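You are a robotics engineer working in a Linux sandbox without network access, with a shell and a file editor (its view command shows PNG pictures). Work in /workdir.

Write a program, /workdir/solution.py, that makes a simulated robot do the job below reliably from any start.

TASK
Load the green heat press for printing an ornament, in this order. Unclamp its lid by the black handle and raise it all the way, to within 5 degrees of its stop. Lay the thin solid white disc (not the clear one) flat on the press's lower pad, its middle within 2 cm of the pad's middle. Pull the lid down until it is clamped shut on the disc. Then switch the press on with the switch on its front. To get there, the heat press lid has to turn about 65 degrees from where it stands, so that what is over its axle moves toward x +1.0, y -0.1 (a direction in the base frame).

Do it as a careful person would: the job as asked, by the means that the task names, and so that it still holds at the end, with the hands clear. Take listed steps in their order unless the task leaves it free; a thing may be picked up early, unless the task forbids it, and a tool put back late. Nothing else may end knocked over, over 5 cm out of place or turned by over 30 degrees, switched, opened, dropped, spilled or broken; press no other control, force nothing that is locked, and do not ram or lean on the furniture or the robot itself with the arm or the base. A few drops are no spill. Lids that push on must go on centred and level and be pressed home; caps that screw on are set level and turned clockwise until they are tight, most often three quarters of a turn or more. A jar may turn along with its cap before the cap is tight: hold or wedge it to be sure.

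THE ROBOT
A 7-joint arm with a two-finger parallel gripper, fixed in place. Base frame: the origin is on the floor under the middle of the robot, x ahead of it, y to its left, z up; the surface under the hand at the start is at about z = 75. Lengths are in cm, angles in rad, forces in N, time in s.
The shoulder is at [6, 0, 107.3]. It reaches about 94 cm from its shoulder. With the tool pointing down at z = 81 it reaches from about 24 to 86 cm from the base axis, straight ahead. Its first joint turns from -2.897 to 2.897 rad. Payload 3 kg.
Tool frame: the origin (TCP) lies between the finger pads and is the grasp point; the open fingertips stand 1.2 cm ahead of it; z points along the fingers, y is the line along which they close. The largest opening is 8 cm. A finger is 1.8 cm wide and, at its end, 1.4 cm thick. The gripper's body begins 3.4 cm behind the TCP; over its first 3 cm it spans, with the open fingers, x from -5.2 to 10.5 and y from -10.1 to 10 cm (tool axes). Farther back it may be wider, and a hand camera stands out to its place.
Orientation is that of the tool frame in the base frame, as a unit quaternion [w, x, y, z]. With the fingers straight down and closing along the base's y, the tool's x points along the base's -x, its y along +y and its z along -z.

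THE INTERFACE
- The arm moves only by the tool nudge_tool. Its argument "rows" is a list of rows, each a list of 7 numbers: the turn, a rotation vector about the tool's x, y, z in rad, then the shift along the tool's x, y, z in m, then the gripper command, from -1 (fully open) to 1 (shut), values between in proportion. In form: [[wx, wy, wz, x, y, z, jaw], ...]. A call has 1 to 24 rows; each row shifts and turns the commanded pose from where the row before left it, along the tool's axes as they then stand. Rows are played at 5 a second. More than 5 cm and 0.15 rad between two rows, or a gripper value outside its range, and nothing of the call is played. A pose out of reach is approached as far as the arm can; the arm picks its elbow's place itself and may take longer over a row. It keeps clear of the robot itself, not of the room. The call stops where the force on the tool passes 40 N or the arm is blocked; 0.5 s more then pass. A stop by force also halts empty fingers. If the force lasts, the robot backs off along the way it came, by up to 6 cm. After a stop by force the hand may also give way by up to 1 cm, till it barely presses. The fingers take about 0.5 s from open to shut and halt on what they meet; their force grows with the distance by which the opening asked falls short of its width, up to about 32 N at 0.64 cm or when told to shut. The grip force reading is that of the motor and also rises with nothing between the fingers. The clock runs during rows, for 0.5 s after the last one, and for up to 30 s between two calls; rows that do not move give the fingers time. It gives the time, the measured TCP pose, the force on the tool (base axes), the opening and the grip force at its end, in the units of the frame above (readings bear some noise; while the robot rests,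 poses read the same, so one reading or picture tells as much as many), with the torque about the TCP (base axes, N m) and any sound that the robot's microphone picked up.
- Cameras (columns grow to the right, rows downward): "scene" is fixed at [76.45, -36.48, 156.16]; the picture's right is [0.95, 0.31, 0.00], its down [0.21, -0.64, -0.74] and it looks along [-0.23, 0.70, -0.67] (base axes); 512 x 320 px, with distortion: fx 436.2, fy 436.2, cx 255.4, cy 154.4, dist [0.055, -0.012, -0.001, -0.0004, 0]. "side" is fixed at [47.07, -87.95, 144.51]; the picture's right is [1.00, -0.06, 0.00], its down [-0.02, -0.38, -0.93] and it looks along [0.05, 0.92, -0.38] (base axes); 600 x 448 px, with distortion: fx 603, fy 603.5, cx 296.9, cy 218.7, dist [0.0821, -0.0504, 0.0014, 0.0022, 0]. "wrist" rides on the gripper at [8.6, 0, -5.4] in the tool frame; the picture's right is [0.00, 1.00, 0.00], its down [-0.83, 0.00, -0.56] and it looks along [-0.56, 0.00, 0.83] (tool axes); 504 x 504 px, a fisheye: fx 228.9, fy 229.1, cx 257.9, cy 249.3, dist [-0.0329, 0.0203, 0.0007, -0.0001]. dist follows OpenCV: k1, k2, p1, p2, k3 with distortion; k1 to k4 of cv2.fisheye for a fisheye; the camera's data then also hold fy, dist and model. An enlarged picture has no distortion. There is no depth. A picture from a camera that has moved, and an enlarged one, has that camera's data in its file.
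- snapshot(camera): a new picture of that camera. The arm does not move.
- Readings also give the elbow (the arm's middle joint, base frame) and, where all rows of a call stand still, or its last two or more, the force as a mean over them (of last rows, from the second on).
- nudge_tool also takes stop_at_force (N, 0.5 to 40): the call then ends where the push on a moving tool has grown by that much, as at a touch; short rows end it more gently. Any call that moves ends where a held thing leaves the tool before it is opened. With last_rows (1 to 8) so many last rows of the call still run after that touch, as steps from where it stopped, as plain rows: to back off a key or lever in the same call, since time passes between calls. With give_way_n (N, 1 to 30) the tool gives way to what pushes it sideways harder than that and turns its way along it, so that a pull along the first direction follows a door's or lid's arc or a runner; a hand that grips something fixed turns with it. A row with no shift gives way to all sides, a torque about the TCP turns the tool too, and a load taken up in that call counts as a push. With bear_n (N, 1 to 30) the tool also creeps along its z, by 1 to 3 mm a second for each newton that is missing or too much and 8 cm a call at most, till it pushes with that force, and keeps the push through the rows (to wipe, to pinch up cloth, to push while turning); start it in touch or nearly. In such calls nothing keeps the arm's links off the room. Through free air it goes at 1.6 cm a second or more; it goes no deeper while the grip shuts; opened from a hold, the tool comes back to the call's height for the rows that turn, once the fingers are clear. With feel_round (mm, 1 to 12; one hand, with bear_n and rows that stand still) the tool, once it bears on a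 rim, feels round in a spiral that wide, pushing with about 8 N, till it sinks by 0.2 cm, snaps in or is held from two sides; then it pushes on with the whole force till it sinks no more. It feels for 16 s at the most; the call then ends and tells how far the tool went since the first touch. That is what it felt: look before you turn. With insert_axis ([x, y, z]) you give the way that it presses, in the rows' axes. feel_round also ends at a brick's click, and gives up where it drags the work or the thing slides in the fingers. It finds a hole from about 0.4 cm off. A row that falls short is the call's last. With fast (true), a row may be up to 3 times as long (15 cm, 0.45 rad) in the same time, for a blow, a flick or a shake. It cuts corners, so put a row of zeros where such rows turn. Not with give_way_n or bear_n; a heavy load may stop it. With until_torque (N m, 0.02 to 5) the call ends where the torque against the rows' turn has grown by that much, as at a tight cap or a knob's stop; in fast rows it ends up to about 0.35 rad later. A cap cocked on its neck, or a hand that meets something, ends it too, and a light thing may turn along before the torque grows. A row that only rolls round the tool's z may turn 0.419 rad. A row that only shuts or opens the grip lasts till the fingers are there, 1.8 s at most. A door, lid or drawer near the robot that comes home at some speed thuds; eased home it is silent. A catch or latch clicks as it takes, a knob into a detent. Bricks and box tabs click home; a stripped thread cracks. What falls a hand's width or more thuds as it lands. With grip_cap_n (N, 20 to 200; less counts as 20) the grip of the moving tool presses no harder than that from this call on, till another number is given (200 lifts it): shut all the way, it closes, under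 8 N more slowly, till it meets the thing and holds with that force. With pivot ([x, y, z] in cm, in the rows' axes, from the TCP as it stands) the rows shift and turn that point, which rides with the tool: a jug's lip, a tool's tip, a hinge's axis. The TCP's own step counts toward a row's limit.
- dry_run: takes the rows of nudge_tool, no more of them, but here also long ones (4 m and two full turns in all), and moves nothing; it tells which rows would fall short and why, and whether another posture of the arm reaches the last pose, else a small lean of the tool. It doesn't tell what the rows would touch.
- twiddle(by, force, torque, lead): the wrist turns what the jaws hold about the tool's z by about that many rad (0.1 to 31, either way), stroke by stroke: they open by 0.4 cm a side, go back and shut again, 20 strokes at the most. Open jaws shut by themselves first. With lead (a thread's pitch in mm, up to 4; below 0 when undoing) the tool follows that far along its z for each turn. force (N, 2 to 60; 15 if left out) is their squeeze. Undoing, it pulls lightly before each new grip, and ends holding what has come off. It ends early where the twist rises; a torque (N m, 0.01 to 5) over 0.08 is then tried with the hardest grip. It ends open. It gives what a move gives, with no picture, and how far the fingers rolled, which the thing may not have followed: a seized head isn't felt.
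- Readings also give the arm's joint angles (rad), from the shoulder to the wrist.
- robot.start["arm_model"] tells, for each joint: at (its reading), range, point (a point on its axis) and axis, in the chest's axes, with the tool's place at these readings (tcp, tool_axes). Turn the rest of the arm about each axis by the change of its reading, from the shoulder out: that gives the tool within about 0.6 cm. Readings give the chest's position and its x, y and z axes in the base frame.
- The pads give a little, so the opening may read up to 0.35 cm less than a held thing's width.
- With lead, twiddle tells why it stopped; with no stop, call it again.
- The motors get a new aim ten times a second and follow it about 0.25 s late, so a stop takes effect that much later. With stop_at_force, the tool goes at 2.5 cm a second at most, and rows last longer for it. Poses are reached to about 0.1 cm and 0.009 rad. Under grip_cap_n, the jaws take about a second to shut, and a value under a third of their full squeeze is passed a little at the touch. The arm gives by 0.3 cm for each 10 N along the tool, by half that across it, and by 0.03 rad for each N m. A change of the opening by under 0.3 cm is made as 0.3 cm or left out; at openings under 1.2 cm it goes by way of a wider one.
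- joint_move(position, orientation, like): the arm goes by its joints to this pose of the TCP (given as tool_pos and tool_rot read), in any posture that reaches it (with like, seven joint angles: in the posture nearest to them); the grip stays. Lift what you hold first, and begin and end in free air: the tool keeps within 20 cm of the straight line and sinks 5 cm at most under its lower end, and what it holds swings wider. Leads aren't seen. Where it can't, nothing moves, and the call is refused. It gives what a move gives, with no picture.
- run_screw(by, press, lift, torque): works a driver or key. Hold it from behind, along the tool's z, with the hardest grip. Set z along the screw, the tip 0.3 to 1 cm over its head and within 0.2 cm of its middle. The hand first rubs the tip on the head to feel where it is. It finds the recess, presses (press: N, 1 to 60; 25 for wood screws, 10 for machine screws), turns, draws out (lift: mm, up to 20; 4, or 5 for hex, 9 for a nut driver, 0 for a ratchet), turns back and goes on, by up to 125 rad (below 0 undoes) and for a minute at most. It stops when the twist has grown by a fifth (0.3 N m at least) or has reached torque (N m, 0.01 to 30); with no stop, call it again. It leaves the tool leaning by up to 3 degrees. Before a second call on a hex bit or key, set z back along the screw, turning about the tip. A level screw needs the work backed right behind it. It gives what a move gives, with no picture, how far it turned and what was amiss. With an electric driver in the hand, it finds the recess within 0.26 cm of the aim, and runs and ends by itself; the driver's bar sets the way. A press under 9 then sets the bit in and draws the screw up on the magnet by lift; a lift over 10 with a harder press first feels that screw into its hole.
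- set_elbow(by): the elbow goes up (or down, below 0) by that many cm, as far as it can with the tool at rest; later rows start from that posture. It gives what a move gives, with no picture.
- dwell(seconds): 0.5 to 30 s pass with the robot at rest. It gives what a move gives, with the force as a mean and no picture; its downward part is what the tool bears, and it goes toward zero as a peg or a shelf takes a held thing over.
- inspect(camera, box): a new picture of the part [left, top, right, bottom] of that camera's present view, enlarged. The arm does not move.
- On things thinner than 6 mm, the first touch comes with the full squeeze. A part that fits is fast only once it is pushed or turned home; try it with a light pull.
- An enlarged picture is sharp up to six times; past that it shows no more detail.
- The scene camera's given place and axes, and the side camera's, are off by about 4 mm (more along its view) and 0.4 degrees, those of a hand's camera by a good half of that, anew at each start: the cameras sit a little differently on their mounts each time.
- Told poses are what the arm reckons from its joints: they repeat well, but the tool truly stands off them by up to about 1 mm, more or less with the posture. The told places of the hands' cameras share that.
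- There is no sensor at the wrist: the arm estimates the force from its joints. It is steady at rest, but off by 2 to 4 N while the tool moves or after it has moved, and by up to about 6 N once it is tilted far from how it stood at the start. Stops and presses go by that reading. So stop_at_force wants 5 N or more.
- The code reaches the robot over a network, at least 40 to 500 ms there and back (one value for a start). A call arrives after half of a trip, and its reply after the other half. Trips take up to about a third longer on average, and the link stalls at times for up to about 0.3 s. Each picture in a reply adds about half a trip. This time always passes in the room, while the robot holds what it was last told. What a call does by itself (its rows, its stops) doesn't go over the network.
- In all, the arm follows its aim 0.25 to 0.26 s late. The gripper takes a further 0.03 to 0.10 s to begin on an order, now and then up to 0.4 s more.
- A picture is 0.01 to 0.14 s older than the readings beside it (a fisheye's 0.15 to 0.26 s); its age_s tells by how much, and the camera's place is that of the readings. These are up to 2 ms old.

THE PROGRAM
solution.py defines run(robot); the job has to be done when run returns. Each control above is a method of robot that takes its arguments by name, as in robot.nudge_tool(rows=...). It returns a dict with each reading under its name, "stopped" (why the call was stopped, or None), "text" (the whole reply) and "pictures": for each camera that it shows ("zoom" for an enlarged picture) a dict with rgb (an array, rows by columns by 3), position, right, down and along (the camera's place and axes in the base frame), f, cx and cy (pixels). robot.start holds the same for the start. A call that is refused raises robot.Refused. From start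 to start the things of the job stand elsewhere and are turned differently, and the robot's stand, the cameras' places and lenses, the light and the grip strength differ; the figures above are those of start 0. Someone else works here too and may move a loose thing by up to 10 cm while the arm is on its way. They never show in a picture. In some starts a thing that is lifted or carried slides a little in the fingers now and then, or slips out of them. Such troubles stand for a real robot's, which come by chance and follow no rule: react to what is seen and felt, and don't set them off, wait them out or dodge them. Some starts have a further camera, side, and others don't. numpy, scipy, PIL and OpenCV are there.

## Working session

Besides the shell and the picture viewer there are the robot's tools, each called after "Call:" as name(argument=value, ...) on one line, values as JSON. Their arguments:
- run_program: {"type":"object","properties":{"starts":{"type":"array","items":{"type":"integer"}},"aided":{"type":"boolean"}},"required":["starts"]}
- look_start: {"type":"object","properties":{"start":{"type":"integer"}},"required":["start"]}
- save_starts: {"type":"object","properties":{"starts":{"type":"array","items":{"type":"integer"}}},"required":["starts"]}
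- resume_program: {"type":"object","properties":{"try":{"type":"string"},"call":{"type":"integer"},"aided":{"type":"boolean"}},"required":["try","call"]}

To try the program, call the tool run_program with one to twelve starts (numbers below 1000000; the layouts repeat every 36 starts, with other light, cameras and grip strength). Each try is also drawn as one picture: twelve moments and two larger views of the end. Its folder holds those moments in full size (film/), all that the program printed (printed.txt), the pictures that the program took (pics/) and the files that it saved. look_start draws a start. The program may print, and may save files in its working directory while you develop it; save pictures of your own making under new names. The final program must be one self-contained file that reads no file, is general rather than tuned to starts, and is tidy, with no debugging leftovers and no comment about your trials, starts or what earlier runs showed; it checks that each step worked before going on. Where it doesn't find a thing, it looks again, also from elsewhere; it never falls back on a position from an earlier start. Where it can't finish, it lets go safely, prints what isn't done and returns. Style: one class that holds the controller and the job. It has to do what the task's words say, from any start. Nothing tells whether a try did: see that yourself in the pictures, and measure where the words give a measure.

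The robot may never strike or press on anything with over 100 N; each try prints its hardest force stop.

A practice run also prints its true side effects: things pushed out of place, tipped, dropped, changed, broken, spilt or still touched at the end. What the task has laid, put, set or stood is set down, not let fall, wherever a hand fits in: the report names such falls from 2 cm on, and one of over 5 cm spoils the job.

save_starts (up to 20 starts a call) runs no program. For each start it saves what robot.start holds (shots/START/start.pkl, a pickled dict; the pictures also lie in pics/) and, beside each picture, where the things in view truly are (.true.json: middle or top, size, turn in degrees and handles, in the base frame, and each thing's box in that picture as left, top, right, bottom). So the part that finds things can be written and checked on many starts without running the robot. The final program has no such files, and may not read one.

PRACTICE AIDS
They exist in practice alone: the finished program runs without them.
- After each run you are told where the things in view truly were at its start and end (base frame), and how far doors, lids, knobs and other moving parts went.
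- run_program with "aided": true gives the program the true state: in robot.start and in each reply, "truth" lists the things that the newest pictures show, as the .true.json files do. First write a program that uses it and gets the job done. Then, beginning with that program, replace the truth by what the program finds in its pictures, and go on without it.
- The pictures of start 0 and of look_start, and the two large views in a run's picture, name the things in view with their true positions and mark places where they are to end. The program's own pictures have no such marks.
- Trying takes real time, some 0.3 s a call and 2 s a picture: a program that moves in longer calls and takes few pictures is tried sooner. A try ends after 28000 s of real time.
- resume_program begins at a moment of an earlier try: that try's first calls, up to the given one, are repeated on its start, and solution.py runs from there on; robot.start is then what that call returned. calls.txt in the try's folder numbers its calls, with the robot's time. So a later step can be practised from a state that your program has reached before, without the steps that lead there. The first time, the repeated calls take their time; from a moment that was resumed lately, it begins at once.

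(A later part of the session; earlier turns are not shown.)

Call:
run_program(starts=[0,6,7,8,9,13,16,18,25,30,31,34], aided=true)

```text
start 0: the program ran to its end; ended at 12 s after 11 calls; force stops 0; side effects: none; picture: runs/010_start0/film.png
truly, at the start (base frame, cm): heat press lid middle [77.0, 32.4, 84.0], turned to -0.0 degrees (shut 0.0, open 65.0); white print blank middle [48.7, 16.5, 75.1], turned 111.0 degrees; heat press switch middle [66.5, 28.7, 77.1], slid to 0.0 (shut 0.0, open 1.4); start key middle [83.0, -1.0, 98.7], slid to -0.0 (shut 0.0, open 0.2); engraver switch middle [78.3, -6.3, 95.0], slid to 0.0 (shut 0.0, open 1.4); laser engraver middle [89.0, -1.0, 86.8], turned -90.0 degrees
truly, at the end (base frame, cm): heat press lid middle [77.0, 32.4, 84.0], turned to -0.0 degrees (shut 0.0, open 65.0); white print blank middle [48.7, 16.5, 75.1], turned 111.0 degrees; heat press switch middle [66.5, 28.7, 77.1], slid to 0.0 (shut 0.0, open 1.4); clear acrylic blank middle [69.5, -11.5, 75.1], turned -90.0 degrees; heat press middle [82.4, 32.1, 81.2], turned -93.0 degrees; engraver switch middle [78.3, -6.3, 95.0], slid to 0.0 (shut 0.0, open 1.4); engraver drawer middle [86.5, -1.0, 78.1], slid to 0.0 (shut 0.0, open 15.5); start key middle [83.0, -1.0, 98.7], slid to -0.0 (shut 0.0, open 0.2)
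truly, parts that move: heat press lid turns from 0 (shut) to 65 (open) degrees: -0 at the start, -0 to -0 on the way, -0 at the end; heat press switch slides from 0 (shut) to 14 (open) mm: 0 at the start, 0 to 0 on the way, 0 at the end; start key slides from 0 (shut) to 2 (open) mm: -0 at the start, -0 to -0 on the way, -0 at the end; engraver switch slides from 0 (shut) to 14 (open) mm: 0 at the start, 0 to 0 on the way, 0 at the end; engraver drawer slides from 0 (shut) to 155 (open) mm: 0 at the start, 0 to 0 on the way, 0 at the end

start 6: the program ran to its end; ended at 10 s after 11 calls; force stops 0; side effects: none; picture: runs/010_start6/film.png
truly, at the start (base frame, cm): heat press lid middle [74.7, 40.5, 84.0], turned to -0.0 degrees (shut 0.0, open 65.0); white print blank middle [50.1, 7.0, 75.1], turned -107.0 degrees; heat press switch middle [64.9, 35.1, 77.1], slid to 0.0 (shut 0.0, open 1.4)
truly, at the end (base frame, cm): heat press lid middle [74.7, 40.5, 84.0], turned to -0.0 degrees (shut 0.0, open 65.0); white print blank middle [53.2, 11.7, 75.1], turned -103.0 degrees; heat press switch middle [64.9, 35.1, 77.1], slid to 0.0 (shut 0.0, open 1.4); clear acrylic blank middle [64.5, -1.5, 75.1], turned -90.0 degrees; turntable switch middle [62.8, -14.3, 76.7], slid to 0.0 (shut 0.0, open 1.4); engraver switch middle [73.4, 3.7, 95.0], slid to 0.0 (shut 0.0, open 1.4); turntable plate middle [71.0, -15.0, 79.2], turned to 0.0 degrees (shut 0.0, open 360.0); display turntable middle [71.0, -15.0, 76.8], turned -90.0 degrees; engraver drawer middle [81.5, 9.0, 78.1], slid to 0.0 (shut 0.0, open 15.5); start key middle [78.0, 9.0, 98.7], slid to -0.0 (shut 0.0, open 0.2); laser engraver middle [84.0, 9.0, 86.8], turned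 -90.0 degrees
truly, parts that move: heat press lid turns from 0 (shut) to 65 (open) degrees: -0 at the start, -0 to -0 on the way, -0 at the end; heat press switch slides from 0 (shut) to 14 (open) mm: 0 at the start, 0 to 0 on the way, 0 at the end; start key slides from 0 (shut) to 2 (open) mm: -0 at the start, -0 to -0 on the way, -0 at the end; engraver switch slides from 0 (shut) to 14 (open) mm: 0 at the start, 0 to 0 on the way, 0 at the end; engraver drawer slides from 0 (shut) to 155 (open) mm: 0 at the start, 0 to 0 on the way, 0 at the end; turntable switch slides from 0 (shut) to 14 (open) mm: 0 at the start, 0 to 0 on the way, 0 at the end; turntable plate turns from 0 (shut) to 360 (open) degrees: 0 at the start, 0 to 0 on the way, 0 at the end

start 7: the program ran to its end; ended at 10 s after 11 calls; force stops 0; side effects: none; picture: runs/010_start7/film.png
truly, at the start (base frame, cm): heat press lid middle [73.6, 27.0, 84.0], turned to -0.0 degrees (shut 0.0, open 65.0); white print blank middle [39.6, 3.2, 75.1], turned 132.0 degrees; heat press switch middle [63.4, 22.7, 77.1], slid to 0.0 (shut 0.0, open 1.4)
truly, at the end (base frame, cm): heat press lid middle [73.6, 27.0, 84.0], turned to -0.0 degrees (shut 0.0, open 65.0); white print blank middle [40.5, -4.0, 75.1], turned 134.0 degrees; heat press switch middle [63.4, 22.7, 77.1], slid to 0.0 (shut 0.0, open 1.4); clear acrylic blank middle [64.5, -11.5, 75.1], turned -90.0 degrees; turntable switch middle [62.8, -24.3, 76.7], slid to 0.0 (shut 0.0, open 1.4); engraver switch middle [73.3, -6.3, 95.0], slid to 0.0 (shut 0.0, open 1.4); engraver drawer middle [81.5, -1.0, 78.1], slid to 0.0 (shut 0.0, open 15.5); turntable plate middle [71.0, -25.0, 79.2], turned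 to 0.0 degrees (shut 0.0, open 360.0); display turntable middle [71.0, -25.0, 76.8], turned -90.0 degrees; start key middle [78.0, -1.0, 98.7], slid to -0.0 (shut 0.0, open 0.2)
truly, parts that move: heat press lid turns from 0 (shut) to 65 (open) degrees: -0 at the start, -0 to -0 on the way, -0 at the end; heat press switch slides from 0 (shut) to 14 (open) mm: 0 at the start, 0 to 0 on the way, 0 at the end; engraver switch slides from 0 (shut) to 14 (open) mm: 0 at the start, 0 to 0 on the way, 0 at the end; start key slides from 0 (shut) to 2 (open) mm: -0 at the start, -0 to -0 on the way, -0 at the end; engraver drawer slides from 0 (shut) to 155 (open) mm: 0 at the start, 0 to 0 on the way, 0 at the end; turntable switch slides from 0 (shut) to 14 (open) mm: 0 at the start, 0 to 0 on the way, 0 at the end; turntable plate turns from 0 (shut) to 360 (open) degrees: 0 at the start, 0 to 0 on the way, 0 at the end

start 8: the program ran to its end; ended at 15 s after 11 calls; force stops 0; side effects: none; picture: runs/010_start8/film.png
truly, at the start (base frame, cm): heat press lid middle [66.1, 39.9, 84.0], turned to -0.0 degrees (shut 0.0, open 65.0); white print blank middle [48.1, -5.8, 75.1], turned 54.0 degrees; heat press switch middle [55.6, 36.3, 77.1], slid to 0.0 (shut 0.0, open 1.4)
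truly, at the end (base frame, cm): heat press lid middle [66.1, 39.9, 84.0], turned to -0.0 degrees (shut 0.0, open 65.0); white print blank middle [47.3, 1.0, 75.1], turned 54.0 degrees; heat press switch middle [55.6, 36.3, 77.1], slid to 0.0 (shut 0.0, open 1.4); clear acrylic blank middle [59.5, -1.5, 75.1], turned -90.0 degrees; turntable switch middle [57.8, -14.3, 76.7], slid to 0.0 (shut 0.0, open 1.4); turntable plate middle [66.0, -15.0, 79.2], turned to 0.0 degrees (shut 0.0, open 360.0); display turntable middle [66.0, -15.0, 76.8], turned -90.0 degrees; engraver switch middle [68.4, 3.7, 95.0], slid to 0.0 (shut 0.0, open 1.4); engraver drawer middle [76.5, 9.0, 78.1], slid to 0.0 (shut 0.0, open 15.5); start key middle [73.0, 9.0, 98.7], slid to -0.0 (shut 0.0, open 0.2); kitchen scale middle [67.5, -35.0, 75.9], turned -90.0 degrees; kitchen scale tare button middle [58.9, -40.5, 76.9], slid to -0.0 (shut 0.0, open 0.2); laser engraver middle [79.0, 9.0, 86.8], turned -90.0 degrees
truly, parts that move: heat press lid turns from 0 (shut) to 65 (open) degrees: -0 at the start, -0 to -0 on the way, -0 at the end; heat press switch slides from 0 (shut) to 14 (open) mm: 0 at the start, 0 to 0 on the way, 0 at the end; engraver switch slides from 0 (shut) to 14 (open) mm: 0 at the start, 0 to 0 on the way, 0 at the end; start key slides from 0 (shut) to 2 (open) mm: -0 at the start, -0 to -0 on the way, -0 at the end; turntable switch slides from 0 (shut) to 14 (open) mm: 0 at the start, 0 to 0 on the way, 0 at the end; turntable plate turns from 0 (shut) to 360 (open) degrees: 0 at the start, 0 to 0 on the way, 0 at the end; engraver drawer slides from 0 (shut) to 155 (open) mm: 0 at the start, 0 to 0 on the way, 0 at the end; kitchen scale tare button slides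 from 0 (shut) to 2 (open) mm: -0 at the start, -0 to -0 on the way, -0 at the end

start 9: the program ran to its end; ended at 10 s after 11 calls; force stops 0; side effects: none; picture: runs/010_start9/film.png
truly, at the start (base frame, cm): heat press lid middle [31.1, -76.5, 84.0], turned to -0.0 degrees (shut 0.0, open 65.0); white print blank middle [27.7, -60.9, 75.1], turned 75.0 degrees; heat press switch middle [27.3, -66.1, 77.1], slid to 0.0 (shut 0.0, open 1.4); engraver switch middle [-1.3, -78.3, 95.0], slid to 0.0 (shut 0.0, open 1.4); start key middle [4.0, -83.0, 98.7], slid to -0.0 (shut 0.0, open 0.2)
truly, at the end (base frame, cm): heat press lid middle [31.1, -76.5, 84.0], turned to -0.0 degrees (shut 0.0, open 65.0); white print blank middle [27.7, -60.9, 75.1], turned 75.0 degrees; heat press switch middle [27.3, -66.1, 77.1], slid to 0.0 (shut 0.0, open 1.4); clear acrylic blank middle [-6.5, -69.5, 75.1], turned 180.0 degrees; heat press middle [30.8, -81.9, 81.2], turned 177.0 degrees; engraver switch middle [-1.3, -78.3, 95.0], slid to 0.0 (shut 0.0, open 1.4); engraver drawer middle [4.0, -86.5, 78.1], slid to 0.0 (shut 0.0, open 15.5); start key middle [4.0, -83.0, 98.7], slid to -0.0 (shut 0.0, open 0.2); turntable switch middle [-19.3, -67.8, 76.7], slid to 0.0 (shut 0.0, open 1.4); laser engraver middle [4.0, -89.0, 86.8], turned 180.0 degrees
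truly, parts that move: heat press lid turns from 0 (shut) to 65 (open) degrees: -0 at the start, -0 to -0 on the way, -0 at the end; heat press switch slides from 0 (shut) to 14 (open) mm: 0 at the start, 0 to 0 on the way, 0 at the end; engraver switch slides from 0 (shut) to 14 (open) mm: 0 at the start, 0 to 0 on the way, 0 at the end; start key slides from 0 (shut) to 2 (open) mm: -0 at the start, -0 to -0 on the way, -0 at the end; engraver drawer slides from 0 (shut) to 155 (open) mm: 0 at the start, 0 to 0 on the way, 0 at the end; turntable switch slides from 0 (shut) to 14 (open) mm: 0 at the start, 0 to 0 on the way, 0 at the end

start 13: the program ran to its end; ended at 13 s after 11 calls; force stops 0; side effects: none; picture: runs/010_start13/film.png
truly, at the start (base frame, cm): heat press lid middle [68.6, 32.0, 84.0], turned to -0.0 degrees (shut 0.0, open 65.0); white print blank middle [43.9, 23.5, 75.1], turned -94.0 degrees; heat press switch middle [58.4, 27.7, 77.1], slid to 0.0 (shut 0.0, open 1.4); engraver switch middle [68.3, -1.3, 95.0], slid to 0.0 (shut 0.0, open 1.4); start key middle [73.0, 4.0, 98.7], slid to -0.0 (shut 0.0, open 0.2)
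truly, at the end (base frame, cm): heat press lid middle [68.6, 32.0, 84.0], turned to -0.0 degrees (shut 0.0, open 65.0); white print blank middle [43.9, 23.5, 75.1], turned -94.0 degrees; heat press switch middle [58.4, 27.7, 77.1], slid to 0.0 (shut 0.0, open 1.4); heat press middle [74.0, 32.0, 81.2], turned -90.0 degrees; clear acrylic blank middle [59.5, -6.5, 75.1], turned -90.0 degrees; engraver drawer middle [76.5, 4.0, 78.1], slid to 0.0 (shut 0.0, open 15.5); engraver switch middle [68.3, -1.3, 95.0], slid to 0.0 (shut 0.0, open 1.4); start key middle [73.0, 4.0, 98.7], slid to -0.0 (shut 0.0, open 0.2); laser engraver middle [79.0, 4.0, 86.8], turned -90.0 degrees
truly, parts that move: heat press lid turns from 0 (shut) to 65 (open) degrees: -0 at the start, -0 to -0 on the way, -0 at the end; heat press switch slides from 0 (shut) to 14 (open) mm: 0 at the start, 0 to 0 on the way, 0 at the end; engraver switch slides from 0 (shut) to 14 (open) mm: 0 at the start, 0 to 0 on the way, 0 at the end; start key slides from 0 (shut) to 2 (open) mm: -0 at the start, -0 to -0 on the way, -0 at the end; engraver drawer slides from 0 (shut) to 155 (open) mm: 0 at the start, 0 to 0 on the way, 0 at the end

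start 16: the program ran to its end; ended at 11 s after 11 calls; force stops 0; side effects: none; picture: runs/010_start16/film.png
truly, at the start (base frame, cm): heat press lid middle [82.6, -23.3, 84.0], turned to -0.0 degrees (shut 0.0, open 65.0); white print blank middle [36.8, -30.4, 75.1], turned -111.0 degrees; heat press switch middle [72.9, -17.8, 77.1], slid to 0.0 (shut 0.0, open 1.4)
truly, at the end (base frame, cm): heat press lid middle [82.6, -23.3, 84.0], turned to -0.0 degrees (shut 0.0, open 65.0); white print blank middle [36.8, -30.4, 75.1], turned -111.0 degrees; heat press switch middle [72.9, -17.8, 77.1], slid to 0.0 (shut 0.0, open 1.4); clear acrylic blank middle [48.1, -50.2, 75.1], turned -135.0 degrees; turntable switch middle [37.9, -58.1, 76.7], slid to 0.0 (shut 0.0, open 1.4); turntable plate middle [43.1, -64.3, 79.2], turned to 0.0 degrees (shut 0.0, open 360.0); display turntable middle [43.1, -64.3, 76.8], turned -135.0 degrees; engraver switch middle [58.0, -52.8, 95.0], slid to 0.0 (shut 0.0, open 1.4); engraver drawer middle [67.5, -54.8, 78.1], slid to 0.0 (shut 0.0, open 15.5); start key middle [65.1, -52.3, 98.7], slid to -0.0 (shut 0.0, open 0.2); laser engraver middle [69.3, -56.6, 86.8], turned -135.0 degrees
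truly, parts that move: heat press lid turns from 0 (shut) to 65 (open) degrees: -0 at the start, -0 to -0 on the way, -0 at the end; heat press switch slides from 0 (shut) to 14 (open) mm: 0 at the start, 0 to 0 on the way, 0 at the end; engraver switch slides from 0 (shut) to 14 (open) mm: 0 at the start, 0 to 0 on the way, 0 at the end; start key slides from 0 (shut) to 2 (open) mm: -0 at the start, -0 to -0 on the way, -0 at the end; turntable switch slides from 0 (shut) to 14 (open) mm: 0 at the start, 0 to 0 on the way, 0 at the end; turntable plate turns from 0 (shut) to 360 (open) degrees: 0 at the start, 0 to 0 on the way, 0 at the end; engraver drawer slides from 0 (shut) to 155 (open) mm: 0 at the start, 0 to 0 on the way, 0 at the end

start 18: the program ran to its end; ended at 11 s after 11 calls; force stops 0; side effects: none; picture: runs/010_start18/film.png
truly, at the start (base frame, cm): heat press lid middle [73.6, 37.0, 84.0], turned to -0.0 degrees (shut 0.0, open 65.0); white print blank middle [58.5, 32.1, 75.1], turned 52.0 degrees; heat press switch middle [63.4, 32.7, 77.1], slid to 0.0 (shut 0.0, open 1.4); start key middle [78.0, 9.0, 98.7], slid to -0.0 (shut 0.0, open 0.2); engraver switch middle [73.4, 3.7, 95.0], slid to 0.0 (shut 0.0, open 1.4)
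truly, at the end (base frame, cm): heat press lid middle [73.6, 37.0, 84.0], turned to -0.0 degrees (shut 0.0, open 65.0); white print blank middle [58.5, 32.1, 75.1], turned 52.0 degrees; heat press switch middle [63.4, 32.7, 77.1], slid to 0.0 (shut 0.0, open 1.4); clear acrylic blank middle [64.5, -1.5, 75.1], turned -90.0 degrees; heat press middle [79.0, 37.0, 81.2], turned -90.0 degrees; engraver switch middle [73.4, 3.7, 95.0], slid to 0.0 (shut 0.0, open 1.4); engraver drawer middle [81.5, 9.0, 78.1], slid to 0.0 (shut 0.0, open 15.5); start key middle [78.0, 9.0, 98.7], slid to -0.0 (shut 0.0, open 0.2); turntable switch middle [62.8, -14.3, 76.7], slid to 0.0 (shut 0.0, open 1.4); laser engraver middle [84.0, 9.0, 86.8], turned -90.0 degrees; turntable plate middle [71.0, -15.0, 79.2], turned to 0.0 degrees (shut 0.0, open 360.0); display turntable middle [71.0, -15.0, 76.8], turned -90.0 degrees
truly, parts that move: heat press lid turns from 0 (shut) to 65 (open) degrees: -0 at the start, -0 to -0 on the way, -0 at the end; heat press switch slides from 0 (shut) to 14 (open) mm: 0 at the start, 0 to 0 on the way, 0 at the end; start key slides from 0 (shut) to 2 (open) mm: -0 at the start, -0 to -0 on the way, -0 at the end; engraver switch slides from 0 (shut) to 14 (open) mm: 0 at the start, 0 to 0 on the way, 0 at the end; engraver drawer slides from 0 (shut) to 155 (open) mm: 0 at the start, 0 to 0 on the way, 0 at the end; turntable plate turns from 0 (shut) to 360 (open) degrees: 0 at the start, 0 to 0 on the way, 0 at the end; turntable switch slides from 0 (shut) to 14 (open) mm: 0 at the start, 0 to 0 on the way, 0 at the end

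start 25: the program ran to its end; ended at 10 s after 11 calls; force stops 0; side effects: none; picture: runs/010_start25/film.png
truly, at the start (base frame, cm): heat press lid middle [25.9, 71.2, 84.0], turned to -0.0 degrees (shut 0.0, open 65.0); white print blank middle [26.6, 32.0, 75.1], turned -131.0 degrees; heat press pad top [25.4, 70.7, 81.0], turned -45.0 degrees; heat press switch middle [21.6, 60.9, 77.1], slid to 0.0 (shut 0.0, open 1.4); engraver switch middle [49.2, 47.4, 95.0], slid to 0.0 (shut 0.0, open 1.4); start key middle [48.8, 54.5, 98.7], slid to -0.0 (shut 0.0, open 0.2); turntable switch middle [54.5, 27.3, 76.7], slid to 0.0 (shut 0.0, open 1.4); clear acrylic blank middle [46.7, 37.5, 75.1], turned -45.0 degrees; turntable plate middle [60.8, 32.6, 79.2], turned to 0.0 degrees (shut 0.0, open 360.0); display turntable middle [60.8, 32.6, 76.8], turned -45.0 degrees
truly, at the end (base frame, cm): heat press lid middle [25.9, 71.2, 84.0], turned to -0.0 degrees (shut 0.0, open 65.0); white print blank middle [26.6, 32.0, 75.1], turned -131.0 degrees; heat press switch middle [21.6, 60.9, 77.1], slid to 0.0 (shut 0.0, open 1.4); clear acrylic blank middle [46.7, 37.5, 75.1], turned -45.0 degrees; turntable switch middle [54.5, 27.3, 76.7], slid to 0.0 (shut 0.0, open 1.4); engraver switch middle [49.2, 47.4, 95.0], slid to 0.0 (shut 0.0, open 1.4); turntable plate middle [60.8, 32.6, 79.2], turned to 0.0 degrees (shut 0.0, open 360.0); display turntable middle [60.8, 32.6, 76.8], turned -45.0 degrees; engraver drawer middle [51.2, 56.9, 78.1], slid to 0.0 (shut 0.0, open 15.5); start key middle [48.8, 54.5, 98.7], slid to -0.0 (shut 0.0, open 0.2); laser engraver middle [53.0, 58.7, 86.8], turned -45.0 degrees; heat press middle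 [29.7, 75.0, 81.2], turned -45.0 degrees
truly, parts that move: heat press lid turns from 0 (shut) to 65 (open) degrees: -0 at the start, -0 to -0 on the way, -0 at the end; heat press switch slides from 0 (shut) to 14 (open) mm: 0 at the start, 0 to 0 on the way, 0 at the end; engraver switch slides from 0 (shut) to 14 (open) mm: 0 at the start, 0 to 0 on the way, 0 at the end; start key slides from 0 (shut) to 2 (open) mm: -0 at the start, -0 to -0 on the way, -0 at the end; turntable switch slides from 0 (shut) to 14 (open) mm: 0 at the start, 0 to 0 on the way, 0 at the end; turntable plate turns from 0 (shut) to 360 (open) degrees: 0 at the start, 0 to 0 on the way, 0 at the end; engraver drawer slides from 0 (shut) to 155 (open) mm: 0 at the start, 0 to 0 on the way, 0 at the end

start 30: the program ran to its end; ended at 11 s after 11 calls; force stops 0; side effects: none; picture: runs/010_start30/film.png
truly, at the start (base frame, cm): heat press lid middle [78.6, 37.0, 84.0], turned to -0.0 degrees (shut 0.0, open 65.0); white print blank middle [57.3, 19.8, 75.1], turned 41.0 degrees; heat press switch middle [68.4, 32.7, 77.1], slid to 0.0 (shut 0.0, open 1.4); turntable switch middle [67.8, -14.3, 76.7], slid to 0.0 (shut 0.0, open 1.4)
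truly, at the end (base frame, cm): heat press lid middle [78.6, 37.0, 84.0], turned to -0.0 degrees (shut 0.0, open 65.0); white print blank middle [57.3, 19.8, 75.1], turned 41.0 degrees; heat press switch middle [68.4, 32.7, 77.1], slid to 0.0 (shut 0.0, open 1.4); clear acrylic blank middle [69.5, -1.5, 75.1], turned -90.0 degrees; engraver switch middle [78.4, 3.7, 95.0], slid to 0.0 (shut 0.0, open 1.4); engraver drawer middle [86.5, 9.0, 78.1], slid to 0.0 (shut 0.0, open 15.5); heat press middle [84.0, 37.0, 81.2], turned -90.0 degrees; start key middle [83.0, 9.0, 98.7], slid to -0.0 (shut 0.0, open 0.2); turntable switch middle [67.8, -14.3, 76.7], slid to 0.0 (shut 0.0, open 1.4); laser engraver middle [89.0, 9.0, 86.8], turned -90.0 degrees; turntable plate middle [76.0, -15.0, 79.2], turned to 0.0 degrees (shut 0.0, open 360.0); display turntable middle [76.0, -15.0, 76.8], turned -90.0 degrees
truly, parts that move: heat press lid turns from 0 (shut) to 65 (open) degrees: -0 at the start, -0 to -0 on the way, -0 at the end; heat press switch slides from 0 (shut) to 14 (open) mm: 0 at the start, 0 to 0 on the way, 0 at the end; turntable switch slides from 0 (shut) to 14 (open) mm: 0 at the start, 0 to 0 on the way, 0 at the end; engraver switch slides from 0 (shut) to 14 (open) mm: 0 at the start, 0 to 0 on the way, 0 at the end; start key slides from 0 (shut) to 2 (open) mm: -0 at the start, -0 to -0 on the way, -0 at the end; engraver drawer slides from 0 (shut) to 155 (open) mm: 0 at the start, 0 to 0 on the way, 0 at the end; turntable plate turns from 0 (shut) to 360 (open) degrees: 0 at the start, 0 to 0 on the way, 0 at the end

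start 31: the program ran to its end; ended at 11 s after 11 calls; force stops 0; side effects: none; picture: runs/010_start31/film.png
truly, at the start (base frame, cm): heat press lid middle [73.6, 37.0, 84.0], turned to -0.0 degrees (shut 0.0, open 65.0); white print blank middle [36.7, -2.4, 75.1], turned 160.0 degrees; heat press switch middle [63.4, 32.7, 77.1], slid to 0.0 (shut 0.0, open 1.4)
truly, at the end (base frame, cm): heat press lid middle [73.6, 37.0, 84.0], turned to -0.0 degrees (shut 0.0, open 65.0); white print blank middle [36.7, -2.4, 75.1], turned 160.0 degrees; heat press switch middle [63.4, 32.7, 77.1], slid to 0.0 (shut 0.0, open 1.4); clear acrylic blank middle [64.5, -1.5, 75.1], turned -90.0 degrees; turntable switch middle [62.8, -14.3, 76.7], slid to 0.0 (shut 0.0, open 1.4); turntable plate middle [71.0, -15.0, 79.2], turned to 0.0 degrees (shut 0.0, open 360.0); display turntable middle [71.0, -15.0, 76.8], turned -90.0 degrees; engraver switch middle [73.4, 3.7, 95.0], slid to 0.0 (shut 0.0, open 1.4)
truly, parts that move: heat press lid turns from 0 (shut) to 65 (open) degrees: -0 at the start, -0 to -0 on the way, -0 at the end; heat press switch slides from 0 (shut) to 14 (open) mm: 0 at the start, 0 to 0 on the way, 0 at the end; engraver switch slides from 0 (shut) to 14 (open) mm: 0 at the start, 0 to 0 on the way, 0 at the end; start key slides from 0 (shut) to 2 (open) mm: -0 at the start, -0 to -0 on the way, -0 at the end; engraver drawer slides from 0 (shut) to 155 (open) mm: 0 at the start, 0 to 0 on the way, 0 at the end; turntable switch slides from 0 (shut) to 14 (open) mm: 0 at the start, 0 to 0 on the way, 0 at the end; turntable plate turns from 0 (shut) to 360 (open) degrees: 0 at the start, 0 to 0 on the way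, 0 at the end

start 34: the program ran to its end; ended at 15 s after 11 calls; force stops 0; side effects: none; picture: runs/010_start34/film.png
truly, at the start (base frame, cm): heat press lid middle [75.6, 35.7, 84.0], turned to -0.0 degrees (shut 0.0, open 65.0); white print blank middle [43.3, 18.0, 75.1], turned -140.0 degrees; heat press switch middle [64.8, 32.8, 77.1], slid to 0.0 (shut 0.0, open 1.4)
truly, at the end (base frame, cm): heat press lid middle [75.6, 35.7, 84.0], turned to -0.0 degrees (shut 0.0, open 65.0); white print blank middle [43.3, 18.0, 75.1], turned -140.0 degrees; heat press switch middle [64.8, 32.8, 77.1], slid to 0.0 (shut 0.0, open 1.4); clear acrylic blank middle [64.5, -6.5, 75.1], turned -90.0 degrees; engraver switch middle [73.4, -1.3, 95.0], slid to 0.0 (shut 0.0, open 1.4); engraver drawer middle [81.5, 4.0, 78.1], slid to 0.0 (shut 0.0, open 15.5); heat press middle [80.9, 35.0, 81.2], turned -97.0 degrees; turntable switch middle [62.8, -19.3, 76.7], slid to 0.0 (shut 0.0, open 1.4); start key middle [78.0, 4.0, 98.7], slid to -0.0 (shut 0.0, open 0.2); laser engraver middle [84.0, 4.0, 86.8], turned -90.0 degrees
truly, parts that move: heat press lid turns from 0 (shut) to 65 (open) degrees: -0 at the start, -0 to -0 on the way, -0 at the end; heat press switch slides from 0 (shut) to 14 (open) mm: 0 at the start, 0 to 0 on the way, 0 at the end; start key slides from 0 (shut) to 2 (open) mm: -0 at the start, -0 to -0 on the way, -0 at the end; engraver switch slides from 0 (shut) to 14 (open) mm: 0 at the start, 0 to 0 on the way, 0 at the end; engraver drawer slides from 0 (shut) to 155 (open) mm: 0 at the start, 0 to 0 on the way, 0 at the end; turntable switch slides from 0 (shut) to 14 (open) mm: 0 at the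 start, 0 to 0 on the way, 0 at the end
```

```bash
cd /workdir; ls; ls runs | tail -20; ls runs/010_start0 runs/010_start0/pics; cat tools/base.py; cat /tmp/hd.py; cat /tmp/e6.py
```

```text
pics
runs
shots
solution.py
start0
tools
view
007_start1
007_start14
008_start1
008_start14
008_start44
008_start84
009_start26
009_start35
010_start0
010_start13
010_start16
010_start18
010_start25
010_start30
010_start31
010_start34
010_start6
010_start7
010_start8
010_start9
runs/010_start0:
calls.txt
data.pkl
film
film.png
pics
printed.txt
solution.py

runs/010_start0/pics:
000_scene.json
000_scene.png
000_side.json
000_side.png
000_wrist.json
000_wrist.png
002_zoom.json
002_zoom.png
004_zoom.json
004_zoom.png
007_zoom.json
007_zoom.png
008_scene.json
008_scene.png
010_zoom.json
010_zoom.png
012_zoom.json
012_zoom.png
import numpy as np, cv2, pickle
from scipy.spatial.transform import Rotation as Rot
def quat2R(q): return Rot.from_quat([q[1],q[2],q[3],q[0]]).as_matrix()
def Rz(a): return Rot.from_rotvec([0,0,a]).as_matrix()
def Ry(a): return Rot.from_rotvec([0,a,0]).as_matrix()
def Rx(a): return Rot.from_rotvec([a,0,0]).as_matrix()
DOWN=np.diag([-1.,1,-1])
D=np.radians
class B:
    def __init__(s,robot):
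        s.r=robot; s.last=robot.start; s.jaw=-1.; s.truth={}; s.note(robot.start); s.aim=None; s.hold=False
    def note(s,o):
        if 'tool_pos' in o: s.last=o
        t=o.get('truth')
        if t:
            for k in (t['things'] if isinstance(t,dict) else t): s.truth[k['name']]=k
        return o
    @property
    def p(s): return np.array(s.last['tool_pos'],float)
    @property
    def R(s): return quat2R(s.last['tool_rot'])
    def rows(s,poses,jaw,step=4.,turn=.13):
        p,R=s.aim if s.aim and (s.hold or (np.linalg.norm(s.aim[0]-s.p)<.15 and Rot.from_matrix(s.R.T@s.aim[1]).magnitude()<.012)) else (s.p,s.R); out=[]
        for q,Q in poses:
            q=np.array(q,float)
            w=Rot.from_matrix(R.T@Q).as_rotvec(); n=max(1,int(np.ceil(max(np.linalg.norm(q-p)/step,np.linalg.norm(w)/turn))))
            d=(q-p)/n; dR=Rot.from_rotvec(w/n).as_matrix()
            for i in range(n):
                out.append([*map(float,w/n),*map(float,R.T@d/100),float(jaw)]); R=R@dR
            p=q
        return out
    def path(s,poses,jaw=None,step=4.,turn=.13,**kw):
        if jaw is not None: s.jaw=jaw
        rows=s.rows(poses,s.jaw,step,turn)
        for i in range(0,len(rows),24):
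            o=s.note(s.r.nudge_tool(rows=rows[i:i+24],**kw))
            if o['stopped']: break
        s.aim=None if o['stopped'] else (np.array(poses[-1][0],float),poses[-1][1])
        return o
    def go(s,p,R,**kw): return s.path([(p,R)],**kw)
    def grip(s,jaw,n=1,**kw):
        s.jaw=jaw; return s.note(s.r.nudge_tool(rows=[[0,0,0,0,0,0,jaw]]*n,**kw))
    def frame(s):
        l=s.truth['heat press lid']; pv=np.array(l['pivot']); a=np.array(l['axis']); 
        if abs(l['now'])<1:
            d=pv-np.array(l['centre']); s.yaw=np.arctan2(d[1],d[0])
        else: s.yaw=np.arctan2(a[1],a[0])-np.pi/2
        s.F=Rz(s.yaw); s.O=pv-s.F@[16,0,85]
    def P(s,u,v,z): return s.O+s.F@np.array([u,v,z],float)
    def T(s,tilt,yaw=0,roll=0): return s.F@Rz(D(yaw))@Ry(-D(tilt))@DOWN@Rz(D(roll))
    def loc(s,p=None): return s.F.T@((s.p if p is None else np.array(p))-s.O)
    def zoom(s,cam,pt,half):
        pic=s.note(s.r.snapshot(camera=cam))['pictures'][cam]
        u,v=project(pic,np.array([pt],float))[0]; H,W=pic['rgb'].shape[:2]
        box=[int(max(0,u-half)),int(max(0,v-half)),int(min(W,u+half)),int(min(H,v+half))]
        return s.r.inspect(camera=cam,box=box)
def project(c,P):
    d=np.asarray(P,float)-np.array(c['position']); x=d@np.array(c['right']); y=d@np.array(c['down']); z=d@np.array(c['along'])
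    k=c.get('dist'); m=c.get('model')
    if m=='fisheye':
        r=np.hypot(x,y)+1e-12; t=np.arctan2(r,z); t2=t*t; td=t*(1+t2*(k[0]+t2*(k[1]+t2*(k[2]+t2*k[3])))); a=x/r*td; b=y/r*td
    else:
        a=x/z;b=y/z
        if k is not None:
            r2=a*a+b*b; g=1+r2*(k[0]+r2*(k[1]+r2*k[4])); a,b=a*g+2*k[2]*a*b+k[3]*(r2+2*a*a), b*g+k[2]*(r2+2*b*b)+2*k[3]*a*b
    return np.stack([c['cx']+c['f']*a,c['cy']+c.get('fy',c['f'])*b],-1)
np.set_printoptions(precision=2,suppress=True)
def H(b,a):
    a=D(a); return b.P(16-27.5*np.cos(a)+5*np.sin(a),0,85+27.5*np.sin(a)+5*np.cos(a))
def J(gap): return 1-gap/4
def show(b,tag,pic=False,q=False):
    o=b.last
    if pic: b.note(b.r.snapshot(camera='scene'))
    ex=[l[:70] for l in o['text'].split('\n') if l.split(':')[0] not in('time','tool_pos','tool_rot','wrist_force','ft_torque','finger_gap','grasp_force','joint angles','elbow','chest position','chest axes',"joints allow a turn about the tool's z of",'mean force','stops so far')]
    print(tag,b.loc(),'F',b.F.T@o['wrist_force'],'g',o['finger_gap'],*(('q',np.array(o['joint angles']),'elb',b.loc(o['elbow']).round(0)) if q else ()),'lid %s'%b.truth['heat press lid']['now'] if pic else '',*ex)
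def run(robot):
    b=B(robot); b.frame(); w=dict(robot.start['pictures']['wrist']); R0=b.R; p0=b.p; out={'O':b.O,'yaw':b.yaw}
    def cam():
        c=dict(w); Q=b.R@R0.T; c['position']=b.p+Q@(w['position']-p0)
        for k in('right','down','along'): c[k]=Q@w[k]
        return c
    def look(name,pts=None,box=None):
        if box is None:
            q=project(cam(),np.array(pts)); box=[*np.maximum(q.min(0),0),*np.minimum(q.max(0),503)]
        o=b.note(robot.inspect(camera='wrist',box=[int(x) for x in box])); c=dict(o['pictures']['zoom']); c.update(p=b.p,R=b.R,gap=b.last['finger_gap'],disc=b.truth['white print blank']['centre']); out[name]=c
    c=b.P(3,0,0); az=np.arctan2(c[1],c[0]-6); rad=Rz(az)[:,0]
    b.go(c-33*rad+[0,0,108],Rz(az)@Ry(-D(10))@DOWN)
    look('radial',[c+Rz(az)@[x,y,82] for x in(-20,18) for y in(-18,18)])
    b.go(b.P(-20,-3,98),b.T(5))
    look('front',[b.P(-9,v,z) for v in(-12,12) for z in(74,88)])
    b.go(b.P(-30,-20,112),b.T(0))
    look('survey',[b.P(u,v,75) for u in(-45,-5) for v in(-58,15)])
    d=np.array(b.truth['white print blank']['centre'])
    out['scene']=b.note(robot.snapshot(camera='scene'))['pictures']['scene']
    b.go(d+b.F@[-3,0,22],b.T(0)); look('high',[d+[x,y,0] for x in(-14,14) for y in(-14,14)])
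    d=np.array(b.truth['white print blank']['centre'])
    far=b.loc(d)[0]<-19 or b.loc(d)[1]<-18
    if far:
        b.go(d+[0,0,4],b.T(4)); look('low',box=[150,210,365,380])
    else:
        b.go(b.P(-25,-15,79),b.T(4)); look('low',box=[150,210,365,380])
    pickle.dump(out,open('data.pkl','wb'))
```

```bash
cd /workdir; cat tools/geo.py; cat tools/coll.py; cat tools/cat.py; nproc; free -g; python -c "import cv2, scipy, numpy; print(cv2.__version__, scipy.__version__, numpy.__version__)"
```

```text
import json,cv2,numpy as np,sys
sys.path.insert(0,'/workdir/tools')
from base import *
def load(f):
    c=json.load(open(f+'.json')); c['rgb']=cv2.imread(f+'.png')[:,:,::-1].copy()
    for k in('position','right','down','along'): c[k]=np.array(c[k])
    return c
def ray(c,u,v):
    d=c['along']+c['right']*(u-c['cx'])/c['f']+c['down']*(v-c['cy'])/c['f']; return d/np.linalg.norm(d)
def tri(obs):
    A=np.zeros((3,3));b=np.zeros(3)
    for c,u,v in obs:
        d=ray(c,u,v);M=np.eye(3)-np.outer(d,d);A+=M;b+=M@c['position']
    p=np.linalg.solve(A,b)
    return p,max(np.linalg.norm(np.cross(p-c['position'],ray(c,u,v))) for c,u,v in obs)
def hit(c,u,v,ax,val):
    d=ray(c,u,v); return c['position']+d*(val-c['position'][ax])/d[ax]
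import pickle,glob
def shot(n):
    s=pickle.load(open(f'/workdir/shots/{n}/start.pkl','rb')); T={}
    for f in glob.glob(f'/workdir/shots/{n}/pics/*.true.json'):
        for t in json.load(open(f))['things']: T[t['name']]=t
    l=T['heat press lid']; pv=np.array(l['pivot']); d=pv-np.array(l['centre']); yaw=np.arctan2(d[1],d[0])
    O=pv-Rz(yaw)@[16,0,85]
    return s,T,O,yaw
def rect(c,O,yaw,z,ur,vr,res):
    u=np.arange(ur[1],ur[0],-res); v=np.arange(vr[1],vr[0],-res)
    U,V=np.meshgrid(u,v,indexing='ij'); P=np.stack([U,V,np.full_like(U,z)],-1)@Rz(yaw).T+O
    q=project(c,P).astype(np.float32)
    return cv2.remap(np.ascontiguousarray(c['rgb'][:,:,::-1]),q[...,0],q[...,1],cv2.INTER_LINEAR)
import numpy as np
from base import *
def grid(lo,hi,st=.5):
    ax=[np.linspace(l,h,max(2,int(np.ceil((h-l)/st))+1)) for l,h in zip(lo,hi)]
    P=np.stack(np.meshgrid(*ax,indexing='ij'),-1).reshape(-1,3)
    m=np.zeros(len(P),int)
    for i in range(3): m+=(np.isclose(P[:,i],lo[i])|np.isclose(P[:,i],hi[i]))
    return P[m>=1]
Rc=np.array([[0,1,0],[-.83,0,-.56],[-.56,0,.83]]).T
body=grid([-1,-10.1,-10],[1,10.1,-3.4],.7); body[:,0]*=1.9+(-3.4-body[:,2])/6.6*1.2
th=np.linspace(0,6.28,24)
link=np.array([[4.5*np.cos(t),4.5*np.sin(t),z] for t in th for z in np.arange(-30,-10,1.)])
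PARTS=dict(body=body,box=grid([-5.2,-1.8,-8.2],[-3,1.8,-4.3]),cam=grid([-1.25,-1.25,-2.5],[1.25,1.25,0])@Rc.T+[8.6,0,-5.4],link=np.vstack([link,grid([-3,-9,-15],[3,-4,-11],1)]))
def fingers(gap):
    g=gap/2; t=grid([-.9,g,-1],[.9,g+1.4,1.2],.3); u=grid([-1.05,g+.5,-3.4],[1.05,g+2.6,-1.5])
    return dict(tipL=t,tipR=t*[1,-1,1],up=np.vstack([u,u*[1,-1,1]]))
def sbox(P,lo,hi,r=0):
    lo=np.array(lo)+r;hi=np.array(hi)-r
    q=np.abs(P-(lo+hi)/2)-(hi-lo)/2
    return np.linalg.norm(np.maximum(q,0),axis=1)+np.minimum(q.max(1),0)-r
def scap(P,a,b,r):
    a=np.array(a,float);b=np.array(b,float);t=np.clip((P-a)@(b-a)/((b-a)@(b-a)),0,1)
    return np.linalg.norm(P-a-t[:,None]*(b-a),axis=1)-r
def world(P,ang=0,handle=True):
    Q=(P-[16,0,85])@Ry(D(ang))+[16,0,85]
    d=dict(table=P[:,2]-75,base=sbox(P,[-9,-9.8,75],[21,9.8,79.1]),pad=sbox(P,[-7.7,-7.7,79],[7.7,7.7,81]),lid=np.minimum(sbox(Q,[-8.3,-8.1,83],[8.3,8.1,85.6]),sbox(Q,[-7.8,-7.8,81.3],[7.8,7.8,83])))
    A=Q.copy();A[:,1]=abs(A[:,1])
    d['bail']=np.minimum(scap(A,[-11.5,5,90],[-8,5,90],.65),scap(A,[-8,5,90],[-2.3,4.8,85.5],.65))
    if handle: d['handle']=scap(A,[-11.5,0,90],[-11.5,4.3,90],1.25)
    return d
def clear(p,R,gap,ang=0,skip=(),handle=True):
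    out=[]
    for k,P in {**PARTS,**fingers(gap)}.items():
        if k in skip: continue
        for o,d in world(P@R.T+p,ang,handle).items(): out.append((round(float(d.min()),2),k,o))
    return sorted(out)
import sys,cv2,numpy as np
out=sys.argv[1]; cols=int(sys.argv[2]); ims=[cv2.imread(f) for f in sys.argv[3:]]
h=max(i.shape[0] for i in ims); w=max(i.shape[1] for i in ims)
rows=(len(ims)+cols-1)//cols
M=np.zeros((rows*h,cols*w,3),np.uint8)
for k,i in enumerate(ims): M[k//cols*h:k//cols*h+i.shape[0],k%cols*w:k%cols*w+i.shape[1]]=i
cv2.imwrite(out,M)
2
               total        used        free      shared  buff/cache   available
Mem:               3           0           3           0           0           3
Swap:              0           0           0
4.12.0 1.16.1 2.3.5
```

```bash
cd /workdir; python tools/cat.py view/d_radial.png 4 runs/010_start*/pics/002_zoom.png; python tools/cat.py view/d_front.png 4 runs/010_start*/pics/004_zoom.png; python tools/cat.py view/d_survey.png 4 runs/010_start*/pics/007_zoom.png;python tools/cat.py view/d_high.png 4 runs/010_start*/pics/010_zoom.png;python tools/cat.py view/d_low.png 4 runs/010_start*/pics/012_zoom.png; ls -d runs/010_start*; cat runs/010_start0/pics/002_zoom.json
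```

```text
runs/010_start0
runs/010_start13
runs/010_start16
runs/010_start18
runs/010_start25
runs/010_start30
runs/010_start31
runs/010_start34
runs/010_start6
runs/010_start7
runs/010_start8
runs/010_start9
{"position": [40.54, 15.26, 111.81], "right": [-0.3992, 0.9169, -0.0027], "down": [0.6546, 0.287, 0.6993], "along": [0.642, 0.2774, -0.7148], "f": 498.7, "cx": 253.0, "cy": 192.4, "age_s": 0.193}
```

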